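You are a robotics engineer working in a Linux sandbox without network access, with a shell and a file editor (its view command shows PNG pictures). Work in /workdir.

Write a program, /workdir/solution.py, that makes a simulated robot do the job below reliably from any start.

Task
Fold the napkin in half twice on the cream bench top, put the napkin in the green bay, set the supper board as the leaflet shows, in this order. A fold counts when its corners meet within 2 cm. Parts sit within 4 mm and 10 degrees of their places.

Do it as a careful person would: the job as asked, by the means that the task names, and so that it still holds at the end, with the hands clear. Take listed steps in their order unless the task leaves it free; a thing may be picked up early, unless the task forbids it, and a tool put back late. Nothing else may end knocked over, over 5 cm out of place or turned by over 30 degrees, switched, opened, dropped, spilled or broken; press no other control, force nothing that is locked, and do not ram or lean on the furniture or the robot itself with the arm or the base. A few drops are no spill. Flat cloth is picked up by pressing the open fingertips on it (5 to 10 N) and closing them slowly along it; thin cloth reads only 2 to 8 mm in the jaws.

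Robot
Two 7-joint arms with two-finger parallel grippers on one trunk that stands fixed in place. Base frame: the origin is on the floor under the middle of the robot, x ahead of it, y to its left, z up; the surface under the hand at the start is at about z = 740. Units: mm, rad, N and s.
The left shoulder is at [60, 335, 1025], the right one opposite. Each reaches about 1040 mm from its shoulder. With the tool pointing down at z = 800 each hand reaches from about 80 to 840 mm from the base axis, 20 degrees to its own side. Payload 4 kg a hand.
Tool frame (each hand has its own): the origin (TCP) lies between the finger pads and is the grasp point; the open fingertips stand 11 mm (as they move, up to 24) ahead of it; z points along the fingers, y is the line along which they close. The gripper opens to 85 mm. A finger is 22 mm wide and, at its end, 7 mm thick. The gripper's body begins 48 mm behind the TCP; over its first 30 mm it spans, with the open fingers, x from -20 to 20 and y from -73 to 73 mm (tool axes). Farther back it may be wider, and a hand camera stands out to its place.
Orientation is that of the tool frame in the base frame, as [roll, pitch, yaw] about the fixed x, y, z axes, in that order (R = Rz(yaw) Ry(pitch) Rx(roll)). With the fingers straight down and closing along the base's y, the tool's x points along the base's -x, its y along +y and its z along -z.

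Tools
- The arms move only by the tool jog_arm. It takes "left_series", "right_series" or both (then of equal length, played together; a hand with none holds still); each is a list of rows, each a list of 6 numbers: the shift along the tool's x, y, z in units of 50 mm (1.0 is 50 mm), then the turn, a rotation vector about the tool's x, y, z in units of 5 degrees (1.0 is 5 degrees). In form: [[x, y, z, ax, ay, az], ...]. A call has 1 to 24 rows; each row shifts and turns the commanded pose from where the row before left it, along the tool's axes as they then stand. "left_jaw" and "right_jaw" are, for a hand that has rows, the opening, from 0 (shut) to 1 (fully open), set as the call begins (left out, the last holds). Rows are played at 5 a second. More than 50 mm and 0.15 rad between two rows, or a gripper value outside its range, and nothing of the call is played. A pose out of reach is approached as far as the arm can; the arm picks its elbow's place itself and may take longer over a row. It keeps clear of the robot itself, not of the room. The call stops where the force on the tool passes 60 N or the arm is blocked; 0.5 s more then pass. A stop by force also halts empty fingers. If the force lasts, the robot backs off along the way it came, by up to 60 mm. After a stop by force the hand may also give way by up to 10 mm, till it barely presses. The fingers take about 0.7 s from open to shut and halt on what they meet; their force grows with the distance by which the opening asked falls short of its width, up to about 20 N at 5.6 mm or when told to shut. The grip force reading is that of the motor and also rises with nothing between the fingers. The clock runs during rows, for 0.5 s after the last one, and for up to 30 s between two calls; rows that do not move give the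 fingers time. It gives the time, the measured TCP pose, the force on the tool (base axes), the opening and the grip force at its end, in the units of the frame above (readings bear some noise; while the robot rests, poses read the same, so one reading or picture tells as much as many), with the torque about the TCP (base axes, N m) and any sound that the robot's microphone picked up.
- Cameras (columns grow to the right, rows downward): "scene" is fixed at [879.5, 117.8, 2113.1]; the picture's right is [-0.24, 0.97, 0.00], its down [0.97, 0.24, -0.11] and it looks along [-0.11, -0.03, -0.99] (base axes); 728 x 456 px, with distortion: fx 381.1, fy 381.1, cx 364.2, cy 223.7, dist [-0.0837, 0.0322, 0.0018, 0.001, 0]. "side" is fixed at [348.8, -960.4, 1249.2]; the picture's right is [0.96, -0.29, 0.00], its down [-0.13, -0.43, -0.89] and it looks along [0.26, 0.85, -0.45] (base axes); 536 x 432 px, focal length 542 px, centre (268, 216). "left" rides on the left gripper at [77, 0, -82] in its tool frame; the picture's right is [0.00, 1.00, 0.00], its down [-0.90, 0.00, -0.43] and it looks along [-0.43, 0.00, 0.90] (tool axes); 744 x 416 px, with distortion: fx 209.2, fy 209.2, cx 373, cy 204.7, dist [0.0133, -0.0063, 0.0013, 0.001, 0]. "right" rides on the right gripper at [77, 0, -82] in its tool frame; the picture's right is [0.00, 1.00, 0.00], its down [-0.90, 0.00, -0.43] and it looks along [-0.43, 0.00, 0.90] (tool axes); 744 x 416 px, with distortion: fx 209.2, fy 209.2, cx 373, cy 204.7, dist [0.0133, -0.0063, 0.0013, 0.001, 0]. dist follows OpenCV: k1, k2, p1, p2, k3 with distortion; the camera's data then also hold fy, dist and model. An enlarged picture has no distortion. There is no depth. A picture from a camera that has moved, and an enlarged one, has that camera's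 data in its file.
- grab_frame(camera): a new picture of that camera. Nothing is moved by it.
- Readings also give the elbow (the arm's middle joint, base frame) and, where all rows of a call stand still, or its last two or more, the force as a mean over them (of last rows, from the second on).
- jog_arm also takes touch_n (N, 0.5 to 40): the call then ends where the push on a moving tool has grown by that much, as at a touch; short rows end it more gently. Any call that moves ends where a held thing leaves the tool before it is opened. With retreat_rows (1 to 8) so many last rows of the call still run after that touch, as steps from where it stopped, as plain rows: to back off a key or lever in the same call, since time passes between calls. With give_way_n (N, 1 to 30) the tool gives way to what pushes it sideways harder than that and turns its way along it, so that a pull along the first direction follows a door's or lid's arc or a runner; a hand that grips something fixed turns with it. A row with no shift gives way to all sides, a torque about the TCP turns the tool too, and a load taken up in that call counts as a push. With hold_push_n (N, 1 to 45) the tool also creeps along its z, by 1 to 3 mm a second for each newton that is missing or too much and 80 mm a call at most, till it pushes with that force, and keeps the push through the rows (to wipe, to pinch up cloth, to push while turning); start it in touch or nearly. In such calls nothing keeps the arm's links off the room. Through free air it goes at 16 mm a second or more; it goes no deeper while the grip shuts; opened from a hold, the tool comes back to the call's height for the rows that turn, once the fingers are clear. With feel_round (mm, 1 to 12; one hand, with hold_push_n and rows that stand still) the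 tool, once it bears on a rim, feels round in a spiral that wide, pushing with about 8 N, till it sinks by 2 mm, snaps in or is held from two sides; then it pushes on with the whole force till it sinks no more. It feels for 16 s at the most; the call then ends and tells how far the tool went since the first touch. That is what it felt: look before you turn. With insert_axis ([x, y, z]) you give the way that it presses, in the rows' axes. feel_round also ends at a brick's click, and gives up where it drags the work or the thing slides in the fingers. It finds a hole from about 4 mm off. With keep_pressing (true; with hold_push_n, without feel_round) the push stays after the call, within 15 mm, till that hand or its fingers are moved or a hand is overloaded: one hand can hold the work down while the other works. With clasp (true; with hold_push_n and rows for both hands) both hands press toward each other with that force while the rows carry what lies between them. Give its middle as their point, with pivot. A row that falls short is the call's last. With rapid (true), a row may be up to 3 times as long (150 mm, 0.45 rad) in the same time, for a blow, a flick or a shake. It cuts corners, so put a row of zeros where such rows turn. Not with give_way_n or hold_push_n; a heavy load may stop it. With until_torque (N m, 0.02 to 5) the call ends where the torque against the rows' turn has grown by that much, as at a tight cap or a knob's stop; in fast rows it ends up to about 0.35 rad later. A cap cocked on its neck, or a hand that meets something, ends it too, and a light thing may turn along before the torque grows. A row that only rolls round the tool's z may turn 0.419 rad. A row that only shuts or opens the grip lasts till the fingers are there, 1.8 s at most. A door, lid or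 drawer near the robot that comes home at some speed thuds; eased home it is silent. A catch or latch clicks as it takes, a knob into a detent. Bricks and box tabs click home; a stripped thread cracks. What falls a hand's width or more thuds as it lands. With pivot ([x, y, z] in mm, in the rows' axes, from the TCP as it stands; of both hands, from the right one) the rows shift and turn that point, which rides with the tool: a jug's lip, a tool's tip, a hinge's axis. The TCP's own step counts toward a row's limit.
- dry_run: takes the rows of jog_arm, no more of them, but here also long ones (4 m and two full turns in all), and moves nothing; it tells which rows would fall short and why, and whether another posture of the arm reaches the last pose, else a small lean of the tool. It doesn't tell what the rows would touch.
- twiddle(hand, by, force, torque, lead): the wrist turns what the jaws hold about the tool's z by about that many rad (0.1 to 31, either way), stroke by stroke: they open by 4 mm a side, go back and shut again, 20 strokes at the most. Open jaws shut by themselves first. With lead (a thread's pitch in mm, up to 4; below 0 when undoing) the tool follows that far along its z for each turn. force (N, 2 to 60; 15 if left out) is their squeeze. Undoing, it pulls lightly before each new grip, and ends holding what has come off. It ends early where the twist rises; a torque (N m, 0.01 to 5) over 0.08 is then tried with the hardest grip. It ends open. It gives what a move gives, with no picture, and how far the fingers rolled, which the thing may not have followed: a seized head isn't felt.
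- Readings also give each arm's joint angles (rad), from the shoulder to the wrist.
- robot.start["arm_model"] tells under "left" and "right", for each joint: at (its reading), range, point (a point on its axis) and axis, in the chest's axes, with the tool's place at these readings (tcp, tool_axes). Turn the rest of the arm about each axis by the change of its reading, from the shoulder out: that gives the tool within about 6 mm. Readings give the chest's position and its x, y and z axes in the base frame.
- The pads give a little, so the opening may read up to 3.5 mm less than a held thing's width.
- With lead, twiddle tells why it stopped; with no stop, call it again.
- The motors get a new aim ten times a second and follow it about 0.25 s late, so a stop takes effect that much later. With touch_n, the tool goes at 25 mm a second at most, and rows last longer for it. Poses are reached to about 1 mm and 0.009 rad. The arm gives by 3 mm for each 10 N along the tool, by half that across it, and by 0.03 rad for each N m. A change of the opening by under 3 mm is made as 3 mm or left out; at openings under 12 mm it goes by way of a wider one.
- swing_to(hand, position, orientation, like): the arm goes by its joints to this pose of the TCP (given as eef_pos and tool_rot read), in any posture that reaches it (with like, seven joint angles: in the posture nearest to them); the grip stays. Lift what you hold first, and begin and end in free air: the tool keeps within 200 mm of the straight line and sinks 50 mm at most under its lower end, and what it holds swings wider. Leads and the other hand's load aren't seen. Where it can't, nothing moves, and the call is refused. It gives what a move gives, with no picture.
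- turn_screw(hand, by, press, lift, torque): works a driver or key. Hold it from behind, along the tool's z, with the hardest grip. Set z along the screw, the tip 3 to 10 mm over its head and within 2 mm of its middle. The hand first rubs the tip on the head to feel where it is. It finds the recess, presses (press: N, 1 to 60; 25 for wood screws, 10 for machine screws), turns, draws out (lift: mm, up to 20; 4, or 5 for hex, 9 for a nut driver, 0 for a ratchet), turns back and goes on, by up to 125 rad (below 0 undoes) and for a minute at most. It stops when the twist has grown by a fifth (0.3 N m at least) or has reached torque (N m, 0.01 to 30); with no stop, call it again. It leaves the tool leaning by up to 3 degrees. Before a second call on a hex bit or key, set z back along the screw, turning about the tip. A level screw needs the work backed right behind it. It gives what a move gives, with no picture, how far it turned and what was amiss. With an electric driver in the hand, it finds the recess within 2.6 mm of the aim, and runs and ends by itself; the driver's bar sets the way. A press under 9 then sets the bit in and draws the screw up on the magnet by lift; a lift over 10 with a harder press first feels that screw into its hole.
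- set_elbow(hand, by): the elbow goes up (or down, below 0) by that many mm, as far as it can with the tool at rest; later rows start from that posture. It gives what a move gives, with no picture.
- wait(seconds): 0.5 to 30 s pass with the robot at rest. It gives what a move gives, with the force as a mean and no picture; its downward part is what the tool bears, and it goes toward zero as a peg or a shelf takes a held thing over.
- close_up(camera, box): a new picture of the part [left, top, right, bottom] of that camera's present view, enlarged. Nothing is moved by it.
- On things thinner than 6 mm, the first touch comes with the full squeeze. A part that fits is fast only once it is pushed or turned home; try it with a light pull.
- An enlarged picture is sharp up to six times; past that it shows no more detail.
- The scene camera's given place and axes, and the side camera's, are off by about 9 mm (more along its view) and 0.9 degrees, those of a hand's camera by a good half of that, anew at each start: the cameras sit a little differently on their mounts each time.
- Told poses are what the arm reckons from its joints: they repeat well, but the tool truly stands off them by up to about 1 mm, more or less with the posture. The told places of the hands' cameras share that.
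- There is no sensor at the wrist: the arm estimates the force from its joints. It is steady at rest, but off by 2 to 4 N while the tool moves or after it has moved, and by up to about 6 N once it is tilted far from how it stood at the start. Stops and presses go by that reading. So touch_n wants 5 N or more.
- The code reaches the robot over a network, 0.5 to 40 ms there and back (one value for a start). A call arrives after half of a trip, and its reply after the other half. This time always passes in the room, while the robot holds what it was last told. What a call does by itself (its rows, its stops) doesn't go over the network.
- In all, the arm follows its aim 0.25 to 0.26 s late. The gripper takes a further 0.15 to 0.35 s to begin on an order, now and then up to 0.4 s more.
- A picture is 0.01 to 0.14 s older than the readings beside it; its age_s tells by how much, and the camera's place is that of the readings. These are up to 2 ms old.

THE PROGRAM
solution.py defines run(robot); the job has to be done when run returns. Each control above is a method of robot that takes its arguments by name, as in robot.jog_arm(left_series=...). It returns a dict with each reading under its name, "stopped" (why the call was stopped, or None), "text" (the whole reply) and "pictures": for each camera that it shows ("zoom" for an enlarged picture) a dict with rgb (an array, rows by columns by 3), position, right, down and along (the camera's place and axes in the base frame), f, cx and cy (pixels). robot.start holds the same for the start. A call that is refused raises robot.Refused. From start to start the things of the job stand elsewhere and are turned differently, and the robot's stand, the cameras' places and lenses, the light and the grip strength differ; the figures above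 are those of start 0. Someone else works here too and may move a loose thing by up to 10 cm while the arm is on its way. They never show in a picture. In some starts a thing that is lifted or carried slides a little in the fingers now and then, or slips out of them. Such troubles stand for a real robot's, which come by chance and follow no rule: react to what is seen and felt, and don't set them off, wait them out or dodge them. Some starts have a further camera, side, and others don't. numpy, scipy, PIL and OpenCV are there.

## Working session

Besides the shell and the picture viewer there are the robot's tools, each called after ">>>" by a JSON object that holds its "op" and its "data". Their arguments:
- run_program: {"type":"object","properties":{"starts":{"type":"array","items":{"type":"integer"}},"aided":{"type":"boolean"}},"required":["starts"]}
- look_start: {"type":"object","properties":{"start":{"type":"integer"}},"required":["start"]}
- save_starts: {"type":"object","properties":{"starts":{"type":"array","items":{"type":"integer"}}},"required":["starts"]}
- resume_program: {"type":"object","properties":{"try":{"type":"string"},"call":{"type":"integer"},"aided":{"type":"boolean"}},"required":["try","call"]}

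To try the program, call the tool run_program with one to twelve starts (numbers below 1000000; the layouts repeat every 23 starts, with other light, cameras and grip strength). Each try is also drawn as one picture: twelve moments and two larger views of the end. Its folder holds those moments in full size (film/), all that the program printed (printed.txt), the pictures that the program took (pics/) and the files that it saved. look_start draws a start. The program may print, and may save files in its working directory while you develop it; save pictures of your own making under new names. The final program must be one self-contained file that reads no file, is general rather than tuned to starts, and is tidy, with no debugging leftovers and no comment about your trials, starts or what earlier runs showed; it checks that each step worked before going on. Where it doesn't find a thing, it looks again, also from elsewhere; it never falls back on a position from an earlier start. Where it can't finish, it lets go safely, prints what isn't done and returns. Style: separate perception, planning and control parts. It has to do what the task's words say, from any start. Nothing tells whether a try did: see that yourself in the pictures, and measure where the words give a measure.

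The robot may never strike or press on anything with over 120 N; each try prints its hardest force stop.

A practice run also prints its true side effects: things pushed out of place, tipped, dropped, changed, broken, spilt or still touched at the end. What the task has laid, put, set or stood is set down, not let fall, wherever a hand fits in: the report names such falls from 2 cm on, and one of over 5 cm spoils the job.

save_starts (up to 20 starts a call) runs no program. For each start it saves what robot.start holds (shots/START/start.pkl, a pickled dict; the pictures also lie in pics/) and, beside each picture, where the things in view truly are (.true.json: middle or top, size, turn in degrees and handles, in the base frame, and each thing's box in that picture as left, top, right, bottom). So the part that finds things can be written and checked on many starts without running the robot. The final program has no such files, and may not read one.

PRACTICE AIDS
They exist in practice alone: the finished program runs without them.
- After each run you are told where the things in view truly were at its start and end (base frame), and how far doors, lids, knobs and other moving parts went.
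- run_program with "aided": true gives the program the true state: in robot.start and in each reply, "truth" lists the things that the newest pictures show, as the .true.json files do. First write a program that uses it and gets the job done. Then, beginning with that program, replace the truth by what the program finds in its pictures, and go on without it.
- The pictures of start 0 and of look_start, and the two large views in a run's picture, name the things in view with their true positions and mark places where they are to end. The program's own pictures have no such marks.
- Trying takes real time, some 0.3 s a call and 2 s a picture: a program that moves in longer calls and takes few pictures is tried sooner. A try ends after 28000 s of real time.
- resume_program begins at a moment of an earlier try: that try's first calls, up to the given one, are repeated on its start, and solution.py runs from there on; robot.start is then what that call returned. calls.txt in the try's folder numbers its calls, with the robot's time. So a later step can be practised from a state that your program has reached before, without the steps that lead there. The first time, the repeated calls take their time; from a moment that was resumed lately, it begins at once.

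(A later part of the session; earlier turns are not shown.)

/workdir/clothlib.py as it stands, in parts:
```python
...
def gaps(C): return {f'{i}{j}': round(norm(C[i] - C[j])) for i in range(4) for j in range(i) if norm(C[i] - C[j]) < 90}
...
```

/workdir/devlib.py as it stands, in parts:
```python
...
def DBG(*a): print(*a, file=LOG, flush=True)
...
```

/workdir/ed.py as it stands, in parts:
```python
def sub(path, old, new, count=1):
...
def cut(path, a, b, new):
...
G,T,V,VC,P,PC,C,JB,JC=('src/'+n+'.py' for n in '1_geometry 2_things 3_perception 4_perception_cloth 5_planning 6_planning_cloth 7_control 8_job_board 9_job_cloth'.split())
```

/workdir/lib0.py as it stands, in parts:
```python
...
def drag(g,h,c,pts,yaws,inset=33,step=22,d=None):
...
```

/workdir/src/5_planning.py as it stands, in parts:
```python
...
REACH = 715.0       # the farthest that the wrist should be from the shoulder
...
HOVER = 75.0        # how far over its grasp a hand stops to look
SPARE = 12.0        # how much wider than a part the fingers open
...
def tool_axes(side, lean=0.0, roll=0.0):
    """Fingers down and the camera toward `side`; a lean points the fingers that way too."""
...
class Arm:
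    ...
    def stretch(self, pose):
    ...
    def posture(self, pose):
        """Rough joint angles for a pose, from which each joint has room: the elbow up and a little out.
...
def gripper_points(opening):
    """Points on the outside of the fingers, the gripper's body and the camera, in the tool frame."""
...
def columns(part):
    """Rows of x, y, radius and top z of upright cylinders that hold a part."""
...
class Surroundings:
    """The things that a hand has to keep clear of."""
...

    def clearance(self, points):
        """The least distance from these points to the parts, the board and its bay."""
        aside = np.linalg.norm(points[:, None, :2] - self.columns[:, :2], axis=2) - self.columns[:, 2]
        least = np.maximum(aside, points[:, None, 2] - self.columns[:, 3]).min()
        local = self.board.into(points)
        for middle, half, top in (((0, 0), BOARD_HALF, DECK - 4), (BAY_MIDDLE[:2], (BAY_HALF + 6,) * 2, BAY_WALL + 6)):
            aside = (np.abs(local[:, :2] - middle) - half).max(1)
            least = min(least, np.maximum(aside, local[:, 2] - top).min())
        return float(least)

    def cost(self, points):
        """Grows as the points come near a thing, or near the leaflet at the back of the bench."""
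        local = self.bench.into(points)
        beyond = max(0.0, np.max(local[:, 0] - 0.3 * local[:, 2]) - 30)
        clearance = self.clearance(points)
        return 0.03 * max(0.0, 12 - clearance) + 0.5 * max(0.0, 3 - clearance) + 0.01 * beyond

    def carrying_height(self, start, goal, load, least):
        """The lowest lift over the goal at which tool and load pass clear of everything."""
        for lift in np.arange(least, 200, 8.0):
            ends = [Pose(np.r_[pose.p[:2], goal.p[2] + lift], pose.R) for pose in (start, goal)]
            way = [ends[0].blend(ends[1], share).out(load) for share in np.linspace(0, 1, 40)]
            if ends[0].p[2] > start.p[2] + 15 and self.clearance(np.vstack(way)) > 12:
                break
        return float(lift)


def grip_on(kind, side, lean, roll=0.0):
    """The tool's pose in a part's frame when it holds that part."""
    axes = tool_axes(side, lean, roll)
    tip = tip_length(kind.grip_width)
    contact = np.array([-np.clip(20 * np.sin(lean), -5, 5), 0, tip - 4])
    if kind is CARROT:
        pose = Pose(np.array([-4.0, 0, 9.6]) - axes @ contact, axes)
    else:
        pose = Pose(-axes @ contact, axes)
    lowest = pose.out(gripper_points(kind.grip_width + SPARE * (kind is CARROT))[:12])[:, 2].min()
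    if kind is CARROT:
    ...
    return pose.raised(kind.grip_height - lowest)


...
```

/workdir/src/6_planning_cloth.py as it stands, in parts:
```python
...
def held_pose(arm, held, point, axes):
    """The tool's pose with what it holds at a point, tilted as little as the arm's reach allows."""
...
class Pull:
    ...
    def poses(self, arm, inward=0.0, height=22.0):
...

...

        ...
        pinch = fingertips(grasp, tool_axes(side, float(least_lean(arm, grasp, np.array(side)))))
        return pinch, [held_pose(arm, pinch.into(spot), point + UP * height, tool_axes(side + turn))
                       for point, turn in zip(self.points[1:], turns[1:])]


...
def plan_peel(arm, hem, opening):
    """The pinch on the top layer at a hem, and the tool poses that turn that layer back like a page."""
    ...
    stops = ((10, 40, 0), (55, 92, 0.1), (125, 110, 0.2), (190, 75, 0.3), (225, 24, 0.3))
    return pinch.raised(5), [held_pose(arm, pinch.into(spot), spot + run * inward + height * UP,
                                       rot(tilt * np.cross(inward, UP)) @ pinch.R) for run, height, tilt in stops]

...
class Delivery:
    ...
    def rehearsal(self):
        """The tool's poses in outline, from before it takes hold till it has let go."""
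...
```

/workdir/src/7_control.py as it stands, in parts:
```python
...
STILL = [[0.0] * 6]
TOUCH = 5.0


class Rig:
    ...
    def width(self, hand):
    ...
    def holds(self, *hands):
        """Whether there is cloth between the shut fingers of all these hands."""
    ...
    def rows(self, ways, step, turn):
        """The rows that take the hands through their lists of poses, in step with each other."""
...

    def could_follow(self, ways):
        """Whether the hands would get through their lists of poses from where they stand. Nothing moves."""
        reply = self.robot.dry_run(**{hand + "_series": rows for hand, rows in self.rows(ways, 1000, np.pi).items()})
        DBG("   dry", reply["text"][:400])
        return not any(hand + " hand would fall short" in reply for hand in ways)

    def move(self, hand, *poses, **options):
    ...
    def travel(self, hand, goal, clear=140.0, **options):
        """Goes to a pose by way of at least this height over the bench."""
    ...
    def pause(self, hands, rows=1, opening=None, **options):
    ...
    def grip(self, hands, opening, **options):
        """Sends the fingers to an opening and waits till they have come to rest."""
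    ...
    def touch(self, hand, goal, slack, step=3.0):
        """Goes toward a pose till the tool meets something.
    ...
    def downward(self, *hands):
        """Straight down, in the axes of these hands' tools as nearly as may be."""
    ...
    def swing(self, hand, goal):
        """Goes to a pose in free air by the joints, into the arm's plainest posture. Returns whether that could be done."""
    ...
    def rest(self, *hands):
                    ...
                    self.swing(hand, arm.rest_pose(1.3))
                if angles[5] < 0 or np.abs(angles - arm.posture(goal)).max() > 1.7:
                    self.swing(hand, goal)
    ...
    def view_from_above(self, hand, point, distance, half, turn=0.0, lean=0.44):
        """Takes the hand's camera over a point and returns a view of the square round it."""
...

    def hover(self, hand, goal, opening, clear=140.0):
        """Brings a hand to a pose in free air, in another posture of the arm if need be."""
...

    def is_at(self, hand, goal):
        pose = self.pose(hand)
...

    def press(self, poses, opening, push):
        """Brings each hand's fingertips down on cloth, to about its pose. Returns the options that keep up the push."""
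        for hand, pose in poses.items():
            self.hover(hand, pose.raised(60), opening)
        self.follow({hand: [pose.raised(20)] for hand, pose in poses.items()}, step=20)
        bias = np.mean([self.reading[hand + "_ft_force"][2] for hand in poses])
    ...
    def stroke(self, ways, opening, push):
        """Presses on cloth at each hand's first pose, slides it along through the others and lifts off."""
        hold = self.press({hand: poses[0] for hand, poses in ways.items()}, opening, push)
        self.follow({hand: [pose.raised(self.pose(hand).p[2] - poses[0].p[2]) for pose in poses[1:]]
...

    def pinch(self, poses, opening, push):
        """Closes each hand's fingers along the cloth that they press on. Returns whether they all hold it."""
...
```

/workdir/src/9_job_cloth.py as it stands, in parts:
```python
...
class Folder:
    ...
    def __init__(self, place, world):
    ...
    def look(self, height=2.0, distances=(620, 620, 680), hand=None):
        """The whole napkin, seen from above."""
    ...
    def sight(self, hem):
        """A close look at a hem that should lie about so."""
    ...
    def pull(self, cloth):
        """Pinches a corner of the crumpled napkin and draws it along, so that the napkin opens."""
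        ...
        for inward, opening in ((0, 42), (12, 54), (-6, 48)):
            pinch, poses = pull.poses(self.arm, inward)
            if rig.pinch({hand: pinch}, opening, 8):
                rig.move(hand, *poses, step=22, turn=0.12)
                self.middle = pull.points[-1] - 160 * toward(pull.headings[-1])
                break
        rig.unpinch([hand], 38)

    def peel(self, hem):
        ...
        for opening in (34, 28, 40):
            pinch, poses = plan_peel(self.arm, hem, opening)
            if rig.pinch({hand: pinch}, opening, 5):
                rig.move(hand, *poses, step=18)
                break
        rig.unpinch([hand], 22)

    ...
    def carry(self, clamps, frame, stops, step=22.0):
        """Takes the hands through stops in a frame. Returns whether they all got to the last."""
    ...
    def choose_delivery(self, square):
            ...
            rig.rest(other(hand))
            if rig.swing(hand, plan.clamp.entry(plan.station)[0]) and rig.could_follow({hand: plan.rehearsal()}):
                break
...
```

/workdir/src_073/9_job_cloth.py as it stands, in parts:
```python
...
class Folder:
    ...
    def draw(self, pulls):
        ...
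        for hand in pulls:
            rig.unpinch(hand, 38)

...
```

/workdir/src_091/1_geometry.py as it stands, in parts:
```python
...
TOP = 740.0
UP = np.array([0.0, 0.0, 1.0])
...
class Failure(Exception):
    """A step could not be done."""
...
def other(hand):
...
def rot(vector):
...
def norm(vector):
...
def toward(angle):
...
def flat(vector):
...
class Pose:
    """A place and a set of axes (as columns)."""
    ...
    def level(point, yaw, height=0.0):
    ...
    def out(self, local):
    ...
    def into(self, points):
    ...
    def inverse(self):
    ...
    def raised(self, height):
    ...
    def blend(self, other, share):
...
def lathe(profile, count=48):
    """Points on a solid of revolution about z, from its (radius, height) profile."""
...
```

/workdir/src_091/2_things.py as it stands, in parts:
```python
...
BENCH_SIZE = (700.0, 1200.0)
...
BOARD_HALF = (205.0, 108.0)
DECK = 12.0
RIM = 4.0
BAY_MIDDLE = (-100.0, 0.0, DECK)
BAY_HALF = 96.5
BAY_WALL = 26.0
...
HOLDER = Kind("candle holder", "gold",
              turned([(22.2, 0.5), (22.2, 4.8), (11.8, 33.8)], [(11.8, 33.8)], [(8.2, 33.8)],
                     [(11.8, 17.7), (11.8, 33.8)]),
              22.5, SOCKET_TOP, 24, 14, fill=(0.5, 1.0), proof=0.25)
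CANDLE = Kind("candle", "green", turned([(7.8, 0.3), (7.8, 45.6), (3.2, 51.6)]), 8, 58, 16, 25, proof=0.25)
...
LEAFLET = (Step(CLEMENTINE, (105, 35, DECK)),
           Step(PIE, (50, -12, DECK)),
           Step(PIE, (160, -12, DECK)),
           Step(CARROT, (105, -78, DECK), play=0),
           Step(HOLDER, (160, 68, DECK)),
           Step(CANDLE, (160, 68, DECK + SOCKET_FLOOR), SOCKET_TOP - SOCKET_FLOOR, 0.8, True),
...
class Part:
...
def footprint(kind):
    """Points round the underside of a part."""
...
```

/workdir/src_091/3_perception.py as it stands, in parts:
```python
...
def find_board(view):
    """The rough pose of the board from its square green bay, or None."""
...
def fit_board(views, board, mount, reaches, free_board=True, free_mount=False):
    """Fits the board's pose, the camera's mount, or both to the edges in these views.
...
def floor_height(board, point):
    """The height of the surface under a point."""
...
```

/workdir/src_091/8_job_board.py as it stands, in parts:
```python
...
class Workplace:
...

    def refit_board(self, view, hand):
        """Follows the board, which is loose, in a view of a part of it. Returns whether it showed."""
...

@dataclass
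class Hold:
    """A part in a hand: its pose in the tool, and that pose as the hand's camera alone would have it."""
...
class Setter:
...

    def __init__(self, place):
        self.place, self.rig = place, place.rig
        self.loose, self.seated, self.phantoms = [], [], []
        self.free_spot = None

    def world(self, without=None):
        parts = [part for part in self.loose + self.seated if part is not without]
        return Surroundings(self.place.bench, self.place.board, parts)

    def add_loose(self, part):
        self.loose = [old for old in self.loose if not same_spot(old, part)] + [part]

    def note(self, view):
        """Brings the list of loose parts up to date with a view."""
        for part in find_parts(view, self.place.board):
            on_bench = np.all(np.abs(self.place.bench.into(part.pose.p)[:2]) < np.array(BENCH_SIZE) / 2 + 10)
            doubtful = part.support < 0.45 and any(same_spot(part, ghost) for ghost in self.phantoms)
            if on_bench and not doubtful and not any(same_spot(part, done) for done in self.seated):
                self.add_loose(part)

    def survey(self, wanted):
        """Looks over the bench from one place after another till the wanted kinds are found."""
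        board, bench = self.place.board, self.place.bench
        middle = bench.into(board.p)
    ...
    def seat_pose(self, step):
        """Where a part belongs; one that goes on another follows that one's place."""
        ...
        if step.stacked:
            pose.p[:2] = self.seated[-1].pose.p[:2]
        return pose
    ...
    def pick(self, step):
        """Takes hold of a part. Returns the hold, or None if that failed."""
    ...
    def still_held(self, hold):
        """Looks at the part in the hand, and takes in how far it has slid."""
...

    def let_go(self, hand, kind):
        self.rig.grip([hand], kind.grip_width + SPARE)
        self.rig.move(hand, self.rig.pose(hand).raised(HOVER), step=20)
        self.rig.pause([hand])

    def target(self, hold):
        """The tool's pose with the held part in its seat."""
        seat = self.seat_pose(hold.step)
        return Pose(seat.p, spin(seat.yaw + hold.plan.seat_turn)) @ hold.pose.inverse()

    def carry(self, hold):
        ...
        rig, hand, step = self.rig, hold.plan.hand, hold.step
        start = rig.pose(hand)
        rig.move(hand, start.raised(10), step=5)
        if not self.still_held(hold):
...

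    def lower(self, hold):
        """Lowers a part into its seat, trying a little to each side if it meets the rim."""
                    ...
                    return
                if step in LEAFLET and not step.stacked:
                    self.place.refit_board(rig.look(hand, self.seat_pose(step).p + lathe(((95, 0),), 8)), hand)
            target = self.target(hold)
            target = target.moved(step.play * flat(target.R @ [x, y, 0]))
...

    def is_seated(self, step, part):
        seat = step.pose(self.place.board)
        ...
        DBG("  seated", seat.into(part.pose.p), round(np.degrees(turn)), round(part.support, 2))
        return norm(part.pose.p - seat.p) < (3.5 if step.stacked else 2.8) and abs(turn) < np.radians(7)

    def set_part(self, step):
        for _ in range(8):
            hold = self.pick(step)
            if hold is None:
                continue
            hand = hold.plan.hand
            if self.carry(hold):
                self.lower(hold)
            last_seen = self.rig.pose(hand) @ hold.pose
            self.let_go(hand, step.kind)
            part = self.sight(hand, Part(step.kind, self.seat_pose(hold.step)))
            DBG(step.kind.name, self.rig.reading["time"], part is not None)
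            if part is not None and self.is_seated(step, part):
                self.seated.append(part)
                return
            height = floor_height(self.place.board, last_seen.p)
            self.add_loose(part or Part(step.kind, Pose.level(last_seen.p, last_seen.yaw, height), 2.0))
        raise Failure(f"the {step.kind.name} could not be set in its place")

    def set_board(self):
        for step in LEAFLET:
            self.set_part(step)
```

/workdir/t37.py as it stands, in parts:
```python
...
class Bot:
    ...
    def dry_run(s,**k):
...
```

```bash
cd /workdir && for s in 46 55 56 57 58 61 62 65 66; do grep -v "stopped in" runs/092_start$s/log.txt | grep -B1 "out of reach" | grep -v "^--" | awk '{ if ($1=="NOTE") {match($0,/joint [0-9]/); j=substr($0,RSTART,RLENGTH); match($0,/short by [0-9.]* mm and [0-9.]*/); printf "[%s %s %s %s] ", $2,$3,j,substr($0,RSTART+9,RLENGTH-9)} else printf "\n   '$s' %s %s %s: ", $1,$2,$3 }'; done; echo; grep -v NOTE runs/092_start65/log.txt | sed -n '/approach carrot/,/approach candle holder/p' | cut -c1-150 | grep -v "held\|lift"; grep -v NOTE runs/092_start62/log.txt | sed -n '/approach candle ring/,/approach milk/p' | cut -c1-150 | grep -v "lift"
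```

```text
   46 at (-50, 130,: [146 {'left joint 5 11.0 mm and 0.14] 
   55 press 0.15000000000000002 [(array([0.9,: [105 {'right joint 4 11.0 mm and 0.0] [106 {'right joint 4 35.0 mm and 0.07] [107 {'right joint 4 20.0 mm and 0.0] 
   56 twisted right [0.82,: [116 {'left joint 5 12.0 mm and 0.14] 
   57 press 1.05 [(array([2.1,: [88 {'right joint 4 41.0 mm and 0.0] [89 {'right joint 4 32.0 mm and 0.052] [90 {'right joint 4 19.0 mm and 0.0] 
   57 twisted right [0.82,: [123 {'left joint 5 5.0 mm and 0.07] [125 {'left joint 5 6.0 mm and 0.052] 
   58 press -0.2 [(array([0.5,: [103 {'right joint 4 21.0 mm and 0.0] [104 {'right joint 4 32.0 mm and 0.07] [105 {'right joint 4 21.0 mm and 0.0] 
   58 twisted right [0.82,: [138 {'left joint 5 12.0 mm and 0.14] 
   58 at (-50, 130,: [191 {'left joint 5 12.0 mm and 0.14] 
   61 at (-50, 130,: [107 {'left joint 5 5.0 mm and 0.07] [109 {'left joint 5 7.0 mm and 0.052] 
   61 seated [0.3 1.9: [365 {'right joint 4 12.0 mm and 0.0] [366 {'right joint 4 22.0 mm and 0.052] [367 {'right joint 4 21.0 mm and 0.0] 
   62 press 0.55 [(array([0.6,: [87 {'right joint 4 30.0 mm and 0.0] [88 {'right joint 4 31.0 mm and 0.052] [89 {'right joint 4 21.0 mm and 0.0] 
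   62 at (-50, 130,: [163 {'left joint 5 12.0 mm and 0.14] 
   65 press 0.95 [(array([: [111 {'left joint 4 21.0 mm and 0.0] [112 {'left joint 4 21.0 mm and 0.0] 
   65 at (-50, 130,: [186 {'left joint 5 29.0 mm and 0.14] [188 {'left joint 5 11.0 mm and 0.07] 
   66 TAKEN 98 : [99 {'left joint 7 5.0 mm and 0.017] 
   66 slide {'left': [[114,: [168 {'left joint 1 10.0 mm and 0.017] [170 {'left joint 1 19.0 mm and 0.017] 
  approach carrot right (array([0.3, 0.1, 0. ]), 1.0)
  hold 20.7 26.9 (array([ 0.2, -0.9, -0. ]), 0.77)
  refit (3, 2) 118 [-1.1 -0.1  0. ]
  gap (0, 0) [0.8 0.8 1.7] [2.0, 0.8, 2.2]
carrot 583.4 True
  seated [-4.9 -0.5  0. ] 0 1.0
  approach carrot right (array([ 0.1, -0.2,  0. ]), 1.0)
  hold 20.7 29.0 (array([ 0.4, -0.4,  0. ]), 0.83)
  gap (0, 0) [0.8 0.4 0.2] [0.5, 0.8, 0.7]
carrot 610.2 True
  seated [152.8  92.2 -12. ] 103 1.0
  approach carrot right (array([-0.1,  0. ,  0. ]), 1.0)
  hold 20.7 29.6 (array([ 0.4, -0.6,  0. ]), 0.83)
  refit (3, 2) 118 [-0.1 -0.2  0. ]
  gap (0, 0) [-0.5  0.   1.7] [0.7, 0.3, 1.4]
carrot 636.4 True
  seated [-0.8 -0.3  0. ] 1 1.0
  approach candle holder right (array([0.3, 1.5, 0. ]), 0.9)
  approach candle ring right (array([-0.5,  0.4,  0. ]), 0.89)
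  hold 31.6 22.7 (array([0.3, 0.1, 0.1]), 0.89)
  held 31.6 [ 0.  -0.2  0.1] -0.4 0.9 0.9 ('true', array([-1.1, -0. ,  0.2]))
  held 30.8 [-0.2  0.1  0. ] -0.8 0.84 0.85 ('true', array([-1.4,  0.3, -0.8]))
  held 30.8 [-0.1  0.  -0. ] -0.7 0.83 0.83 ('true', array([-1.4,  0.3, -0.8]))
  gap (0, 0) [ 0.  -0.1  0. ] [0.0, -0.3, 2.0]
candle ring 664.9 True
  seated [0.7 0.  0. ] 9 0.72
  approach candle ring right (array([-0.1,  0. ,  0. ]), 0.72)
  hold 32.0 22.2 (array([ 0.5, -1. ,  0.1]), 0.68)
  held 32.0 [-0.2 -0.1  0.2] 0.3 0.78 0.79 ('true', array([-1.4,  0.4,  0.2]))
  held 32.0 [ 0.  -0.1  0. ] -0.4 0.91 0.89 ('true', array([-1. ,  0.9, -0.1]))
  held 32.0 [-0.1 -0.   0.1] -0.5 0.92 0.9 ('true', array([-1. ,  0.6, -0. ]))
  gap (0, 0) [0.9 0.4 0.1] [0.1, 0.6, 1.3]
candle ring 690.5 True
  seated [0.2 0.7 0. ] 0 0.68
  approach milk bottle right (array([ 0.7, -0.3,  0. ]), 0.83)
```

```bash
cd /workdir && grep -l "^  approach\|^carrot" runs/*/log.txt | wc -l; for f in $(grep -l "  lost" runs/*/log.txt); do echo "== $f"; grep -v NOTE $f | grep -B4 -A3 "  lost" | cut -c1-150 | grep -v "^--\|  hold "; done | head -90
```

```text
40
== runs/038_start11/log.txt
  held 46.5 [-0.9 -0.1  0.7] 0.0 0.87 ('true', array([0.1, 0.1, 0.6]))
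  lift 46.000000000000114
   STOP 48 row 13 (right hand): the held thing left the tool; the commanded
  lost 39.2 True
clementine 76.4 False
  approach clementine right None
  approach clementine right (array([-2.1,  2. ,  0. ]), 0.52)
== runs/038_start12/log.txt
  held 30.4 [ 0.  -0.2  0.4] 0.0 0.81 ('true', array([ 0.4, -0.7, -0.3]))
  lift 69.99999999999989
   STOP 344 row 5 (right hand): the held thing left the tool; the commanded 
  lost 21.2 True
milk bottle 341.5 False
  approach milk bottle right None
  approach milk bottle right (array([-0.1, -0. ,  0. ]), 1.0)
== runs/038_start15/log.txt
  held 30.9 [ 0.2 -0.2 -0.1] -0.1 0.69 ('true', array([ 0.2, -0.3, -0.1]))
  lift 46.0
   STOP 361 row 5 (right hand): the held thing left the tool; the commanded 
  lost 21.2 True
milk bottle 405.9 False
  approach milk bottle right None
  approach milk bottle right (array([-0.2, -0.4,  0. ]), 0.91)
  held 30.9 [-0.4  0.3  0.5] 0.2 0.72 ('true', array([-0.4, -0.2,  0. ]))
  lift 46.000000000000114
   STOP 388 row 20 (right hand): the held thing left the tool; the commanded
  lost 21.2 True
milk bottle 428.4 False
  approach milk bottle left None
  approach milk bottle right (array([-0.2, -0.5,  0. ]), 0.88)
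== runs/092_start57/log.txt
  held 30.8 [ 0.1 -0.2  0.1] 0.0 0.72 0.72 ('true', array([-2. ,  0.8, -1. ]))
  lift 70.0
   STOP 462 row 4 (right hand): the held thing left the tool; the commanded pose is now the meas
  lost 21.3 [ 615.  -461.8  809.8]
milk bottle 700.0 False
  approach milk bottle right (array([ -6.1, -16.7,   0. ]), 0.85)
```

```bash
cd /workdir && python3 - <<'E'
from ed import *
# ---------- planning: clearance, lift, carry
cut(P,"    def clearance(self, points):","    def cost(self, points):",'''    def gaps(self, points, deck):
        """How far each point lies beside, and how far over, each part, the board (up to `deck`) and its bay."""
        local = self.board.into(points)
        aside = [np.linalg.norm(points[:, None, :2] - self.columns[:, :2], axis=2) - self.columns[:, 2],
                 (np.abs(local[:, :2]) - BOARD_HALF).max(1), np.abs(local[:, :2] - BAY_MIDDLE[:2]).max(1) - BAY_HALF - 6]
        return np.column_stack(aside), points[:, 2:] - np.r_[self.columns[:, 3], TOP + deck, TOP + BAY_WALL + 6]

    def clearance(self, points):
        return float(np.maximum(*self.gaps(points, DECK - 4)).min())

    def lift(self, points, margin=13.0):
        """How much these points must rise to pass clear of everything."""
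        aside, over = self.gaps(points, DECK + RIM)
        return float(np.max(margin - over[aside < margin], initial=0.0))

''')
cut(P,"    def carrying_height(","def grip_on(",'''
''')
s=open(P).read()
s=s.replace("0.01 * beyond\n\n\n\ndef grip_on","0.01 * beyond\n\n\ndef grip_on")
s=s.rstrip('\n')+'''


def plan_carry(arm, world, turning, load):
    """The tool's poses that take a load from the first to the last of the `turning` poses, with their turns.

    The way goes round or over what stands between, as low as may be, since the load may slip out.
    """
    start, end = turning[0], turning[-1]
    floor = start.p[2] + TOP + 18 - start.out(load)[:, 2].min()
    options = []
    for via in [(start.p + end.p) / 2] + [end.p + reach * toward(turn * np.pi / 6) for reach in (120, 220) for turn in range(12)]:
        corners = np.array([flat(start.p), flat(via), flat(end.p)])
        ends = np.r_[0, np.cumsum(np.linalg.norm(np.diff(corners, axis=0), axis=1))]
        shares = np.linspace(0, 1, int(ends[-1] / 20) + len(turning))
        poses = []
        for share in shares:
            index, rest = divmod(min(share, 1 - 1e-9) * (len(turning) - 1), 1)
            point = [np.interp(share * ends[-1], ends, axis) for axis in corners.T]
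            poses.append(Pose(point + floor * UP, turning[int(index)].blend(turning[int(index) + 1], rest).R))
        lifts = np.array([world.lift(pose.out(load)) for pose in poses])
        lifts[-1] = max(lifts[-1], end.p[2] - floor)
        lifts = (lifts - np.maximum(np.abs(shares - shares[:, None]) * ends[-1] - 20, 0)).max(1)
        poses = [pose.raised(lift) for pose, lift in zip(poses, lifts)]
        brink = np.abs(world.bench.into([pose.p for pose in poses])[:, :2]) - np.divide(BENCH_SIZE, 2) + 50
        trouble = (np.maximum(brink, 0).sum(1) + [max(0.0, arm.stretch(pose) - REACH) for pose in poses]
                   + [100 * world.cost(pose.out(load)) for pose in poses])
        options.append((ends[-1] * np.mean(12 + lifts + 4 * trouble), poses + [end]))
    return min(options, key=price)[1]


'''
open(P,'w').write(s)

# ---------- control
sub(C,'''        reply = self.robot.dry_run(**{hand + "_series": rows for hand, rows in self.rows(ways, 1000, np.pi).items()})
        DBG("   dry", reply["text"][:400])
        return not any(hand + " hand would fall short" in reply for hand in ways)
''','''        rows = self.rows({hand: poses[::-1 - len(poses) // 24][::-1]}, 1000, np.pi)[hand]
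        reply = self.robot.dry_run(**{hand + "_series": rows})
        DBG("   dry", reply["text"][:150]) if "every row" not in reply["text"] else None
        return hand + " hand would fall short" not in reply
''')
sub(C,'''    def could_follow(self, ways):
        """Whether the hands would get through their lists of poses from where they stand. Nothing moves."""''','''    def could_follow(self, hand, poses):
        """Whether a hand would get through these poses from where it stands. Nothing moves."""''')
sub(JC,"rig.could_follow({hand: plan.rehearsal()})","rig.could_follow(hand, plan.rehearsal())")
sub(C,"np.abs(angles - arm.posture(goal)).max() > 1.7:","np.any(np.abs(angles - arm.posture(goal)) > TWISTED):")
sub(C,"TOUCH = 5.0\n","TOUCH = 5.0\nTWISTED = (0.9, 1.7, 0.9, 1.7, 1.7, 1.7, 1.7)   # how far each joint may be from the plain posture\n")
cut(C,"    def hover(self, hand","    def is_at(",'''    def hover(self, hand, goal, opening, clear=140.0, onward=()):
        """Brings a hand to a pose in free air, in another posture of the arm if it falls short there or on its way onward."""
        self.travel(hand, goal, clear, opening=opening)
        if not self.is_at(hand, goal) or (onward and not self.could_follow(hand, onward)):
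            DBG("  short", hand, self.pose(hand).p - goal.p, np.round(self.reading[hand + "_joint angles"], 2).tolist())
            self.swing(hand, goal.raised(60))
            self.move(hand, goal)
        if not self.is_at(hand, goal):
            raise Failure("the napkin is out of reach")

''')
sub(C,'''    def press(self, poses, opening, push):
        """Brings each hand's fingertips down on cloth, to about its pose. Returns the options that keep up the push."""
        for hand, pose in poses.items():
            self.hover(hand, pose.raised(60), opening)
''','''    def press(self, ways, opening, push):
        """Brings each hand's fingertips down on cloth, to about its way's first pose. Returns the options that keep up the push."""
        poses = {hand: way[0] for hand, way in ways.items()}
        for hand, pose in poses.items():
            self.hover(hand, pose.raised(60), opening, onward=ways[hand])
''')
sub(C,"hold = self.press({hand: poses[0] for hand, poses in ways.items()}, opening, push)","hold = self.press(ways, opening, push)")
s=open(C).read(); i=s.index("    def pinch(self")
s=s[:i]+'''    def drag(self, hand, way, opening, push, step):
        """Pinches the cloth at a way's first pose and takes it through the others. Returns whether the pinch caught it."""
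        hold = self.press({hand: way}, opening, push)
        self.pause([hand], 2, 0, **hold)
        for _ in range(4):
            before = self.width(hand)
            self.pause([hand], 2, **hold)
            if abs(self.width(hand) - before) < 0.35:
                break
        self.move(hand, self.pose(hand).raised(5 + 0.3 * push), step=6)
        caught = self.holds(hand)
        DBG("  pinch", [(hand, self.width(hand), self.reading[hand + "_grasp_force"])])
        if caught:
            self.move(hand, *way[1:], step=step, turn=0.12)
        return caught

    def unpinch(self, hand, opening, push=3.0):
        """Sets a hand's pleat down and smooths it out as the fingers open."""
        if abs(self.pose(hand).R[2, 1]) < 0.08:
            self.touch(hand, self.pose(hand).raised(-35), 30)
            self.pause([hand], 3, opening, hold_push_n=push, insert_axis=self.downward(hand))
        else:
            self.move(hand, self.pose(hand).raised(-10))
            self.pause([hand], 3, 22)
        self.move(hand, self.pose(hand).raised(70), step=20)


'''
open(C,'w').write(s)
sub(JC,'''            pinch, poses = pull.poses(self.arm, inward)
            if rig.pinch({hand: pinch}, opening, 8):
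                rig.move(hand, *poses, step=22, turn=0.12)
''','''            if rig.drag(hand, pull.poses(self.arm, inward), opening, 8, 22):
''')
sub(JC,"rig.unpinch([hand], 38)","rig.unpinch(hand, 38)")
sub(JC,'''            pinch, poses = plan_peel(self.arm, hem, opening)
            if rig.pinch({hand: pinch}, opening, 5):
                rig.move(hand, *poses, step=18)
                break
        rig.unpinch([hand], 22)''','''            if rig.drag(hand, plan_peel(self.arm, hem, opening), opening, 5, 18):
                break
        rig.unpinch(hand, 22)''')
sub(PC,'''        return pinch, [held_pose(arm, pinch.into(spot), point + UP * height, tool_axes(side + turn))
                       for point''','''        return [pinch] + [held_pose(arm, pinch.into(spot), point + UP * height, tool_axes(side + turn))
                          for point''')
sub(PC,'''    return pinch.raised(5), [held_pose(arm, pinch.into(spot), spot + run * inward + height * UP,
                                       rot(''','''    return [pinch.raised(5)] + [held_pose(arm, pinch.into(spot), spot + run * inward + height * UP,
                                          rot(''')

# ---------- board job
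cut(JB,"    def refit_board(","@dataclass\nclass Hold",'''    def follow_board(self, hand, point):
        """Follows the board, which is loose, in a hand's view round a point on it. Returns whether it showed."""
        view, fits = self.rig.look(hand, point + lathe(((95, 0),), 8)), []
        for reaches in ((3, 2), (12, 6, 3, 2)):
            board, _, agree = fit_board([view], self.board, self.rig.mounts[hand], reaches)
            DBG("  refit", reaches, agree, board.p - self.board.p)
            fits.append((agree, board))
            if agree > 100:
                break
        agree, board = max(fits, key=price)
        if agree > 55:
            self.board = board
        return agree > 55

    def relocate_board(self, hand):
        """Finds the board anew, wherever it has been pushed."""
        rig = self.rig
        rig.rest(other(hand))
        whole = rig.view_from_above(hand, self.board.p, 440, 290)
        board = find_board(whole) or self.board
        close = rig.view_from_above(hand, board.out([105, 0, DECK]), 280, 130, lean=0.25)
        board, _, agree = fit_board([whole, close], board, rig.mounts[hand], (16, 8, 4, 2))
        DBG("  relocated", agree, board.p - self.board.p)
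        if agree > 120:
            self.board = board


''')
cut(JB,"    def __init__(self, place):\n        self.place, self.rig = place, place.rig\n        self.loose","    def add_loose(",'''    def __init__(self, place):
        self.place, self.rig = place, place.rig
        self.loose, self.phantoms = [], []
        self.seated = {}    # the part that each finished step has set
        self.free_spot = None

    def world(self, without=None):
        parts = [part for part in (*self.loose, *self.seated.values()) if part is not without]
        return Surroundings(self.place.bench, self.place.board, parts)

    def follow_board(self, hand, step, empty=False):
        """Keeps up with the board, and with what stands on it, near a step's seat. An empty hand may go and search for it."""
        place, before = self.place, self.place.board
        if not place.follow_board(hand, step.pose(before).p) and empty:
            back = self.rig.pose(hand)
            place.relocate_board(hand)
            self.rig.travel(hand, back)
            self.rig.pause([hand])
        if norm(step.pose(place.board).p - step.pose(before).p) > 2:
            for part in self.seated.values():
                part.pose = place.board @ before.inverse() @ part.pose

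''')
sub(JB,"for done in self.seated):","for done in self.seated.values()):")
sub(JB,"pose.p[:2] = self.seated[-1].pose.p[:2]","pose.p[:2] = self.seated[LEAFLET[LEAFLET.index(step) - 1]].pose.p[:2]")
cut(JB,"    def let_go(self","    def target(self",'''    def let_go(self, hand, kind):
        """Eases off, so that the fingers drag nothing as they open, and draws back."""
        rig = self.rig
        rig.move(hand, rig.pose(hand).raised(1.5))
        rig.grip([hand], kind.grip_width + SPARE)
        rig.move(hand, rig.pose(hand).raised(HOVER), step=20)
        rig.pause([hand])

''')
cut(JB,"        start = rig.pose(hand)\n        rig.move(hand, start.raised(10)","    def lower(self",'''        rig.move(hand, rig.pose(hand).raised(10), step=5)
        for _ in range(4):
            if not self.still_held(hold):
                return False
            start, end = rig.pose(hand), self.target(hold).raised(step.sink + 14)
            load = np.vstack([gripper_points(step.kind.grip_width), hold.pose.out(footprint(step.kind))])
            way = plan_carry(rig.arms[hand], self.world(), [start, *rig.way(hand, end)], load)
            DBG("  lift", [round(pose.out(load)[:, 2].min() - TOP) for pose in way[::2]])
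            if not rig.move(hand, *way, step=30):
                break
        return self.still_held(hold)

''')
sub(JB,'''                if step in LEAFLET and not step.stacked:
                    self.place.refit_board(rig.look(hand, self.seat_pose(step).p + lathe(((95, 0),), 8)), hand)
''','''                if step in LEAFLET:
                    self.follow_board(hand, step)
''')
s=open(JB).read(); i=s.index("    def set_part(self")
s=s[:i]+'''    def set_part(self, step):
        for _ in range(8):
            hold = self.pick(step)
            if hold is None:
                continue
            hand = hold.plan.hand
            arrived = self.carry(hold)
            if arrived:
                self.lower(hold)
            last_seen = self.rig.pose(hand) @ hold.pose
            self.let_go(hand, step.kind)
            if arrived and hold.step is step:
                self.follow_board(hand, step, empty=True)
            part = self.sight(hand, Part(step.kind, self.seat_pose(hold.step)))
            DBG(step.kind.name, self.rig.reading["time"], part is not None)
            if part is not None and self.is_seated(step, part):
                self.seated[step] = part
                return
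            height = floor_height(self.place.board, last_seen.p)
            self.add_loose(part or Part(step.kind, Pose.level(last_seen.p, last_seen.yaw, height), 2.0))
        raise Failure(f"the {step.kind.name} could not be set in its place")

    def inspect(self):
        """Looks the board over from several sides, and gives up as loose the parts that none shows in their seats."""
        rig, hand = self.rig, self.place.near
        doubted = [step for step in LEAFLET if step.kind not in (HOLDER, CANDLE)]     # the ring vouches for these
        rig.rest(other(hand))
        for turn, lean in ((0, 0.3), (0.9, 0.15), (-0.9, 0.15)):
            if doubted:
                rig.view_from_above(hand, self.place.board.out([105, 0, DECK]), 290, 130, turn, lean)
                self.follow_board(hand, LEAFLET[0], empty=True)
                seen = [self.sight(hand, self.seated[step]) for step in doubted]
                doubted = [step for step, part in zip(doubted, seen) if part is None or not self.is_seated(step, part, 3.7, 9)]
                DBG("INSPECT", [step.kind.name for step in doubted])
        for step in doubted:
            self.add_loose(self.seated.pop(step))

    def set_board(self):
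        for _ in range(3):
            for step in LEAFLET:
                if step not in self.seated:
                    self.set_part(step)
            self.inspect()
            if len(self.seated) == len(LEAFLET):
                return
        raise Failure("a part does not stay in its place")


'''
open(JB,'w').write(s)
sub(JB,"def is_seated(self, step, part):","def is_seated(self, step, part, near=2.8, degrees=7):")
sub(JB,"< (3.5 if step.stacked else 2.8) and abs(turn) < np.radians(7)","< max(near, 3.5 * step.stacked) and abs(turn) < np.radians(degrees)")
E
python3 final.py; sed -n '/^def run/,$p' src/9_job_cloth.py; grep -n "def lower" -A24 src/8_job_board.py | head -30
```

```text
undefined set()
unused set()
lines 2506 longest 138
def run(robot):
    rig = Rig(robot)
    try:
        place = Workplace(rig)
        DBG('CAL[%r] = %r' % ((round(float(rig.lenses['left'].f), 1), round(float(rig.lenses['scene'].f), 1)), {c: (rig.mounts[c].round(4).tolist(), rig.tints[c].round(3).tolist()) for c in rig.mounts}))
        setter = Setter(place)
        setter.survey([step.kind for step in LEAFLET])
        Folder(place, setter.world()).fold_and_deliver()
        DBG("DONE", Spy.me.n, Spy.me.time)
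        setter.set_board()
    except Failure as failure:
        print(f"The job is not done: {failure}.")
        DBG("the job failed:", failure)
    rig.stand_down()


291:    def lower(self, hold):
292-        """Lowers a part into its seat, trying a little to each side if it meets the rim."""
293-        rig, hand, step = self.rig, hold.plan.hand, hold.step
294-        for x, y in ((0, 0), (0, 0), (1, 0), (-1, 0), (0, 1), (0, -1), (2, 0), (-2, 0), (0, 0)):
295-            if (x, y) == (0, 0):
296-                rig.move(hand, self.target(hold).raised(step.sink + 14), step=10)
297-                if not self.still_held(hold):
298-                    return
299-                if step in LEAFLET:
300-                    self.follow_board(hand, step)
301-            target = self.target(hold)
302-            target = target.moved(step.play * flat(target.R @ [x, y, 0]))
303-            rig.settle(hand, target.raised(step.sink + 4), step=12)
304-            rig.touch(hand, target.raised(-5.0), 7.0, step=1.5 if step.sink < 10 else 2.5)
305-            DBG("  gap", (x, y), rig.pose(hand).p - target.p, rig.reading[hand + "_ft_force"])
306-            if rig.pose(hand).p[2] - target.p[2] < max(2.8, step.sink / 3) or not step.play:
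307-                return
308-            rig.move(hand, rig.pose(hand).raised(3))
309-        rig.touch(hand, self.target(hold), 0)
310-
311-    def is_seated(self, step, part, near=2.8, degrees=7):
312-        seat = step.pose(self.place.board)
313-        turn = wrap(part.pose.yaw - seat.yaw, step.kind.period) if step.kind.period else 0.0
314-        DBG("  seated", seat.into(part.pose.p), round(np.degrees(turn)), round(part.support, 2))
315-        return norm(part.pose.p - seat.p) < max(near, 3.5 * step.stacked) and abs(turn) < np.radians(degrees)
```

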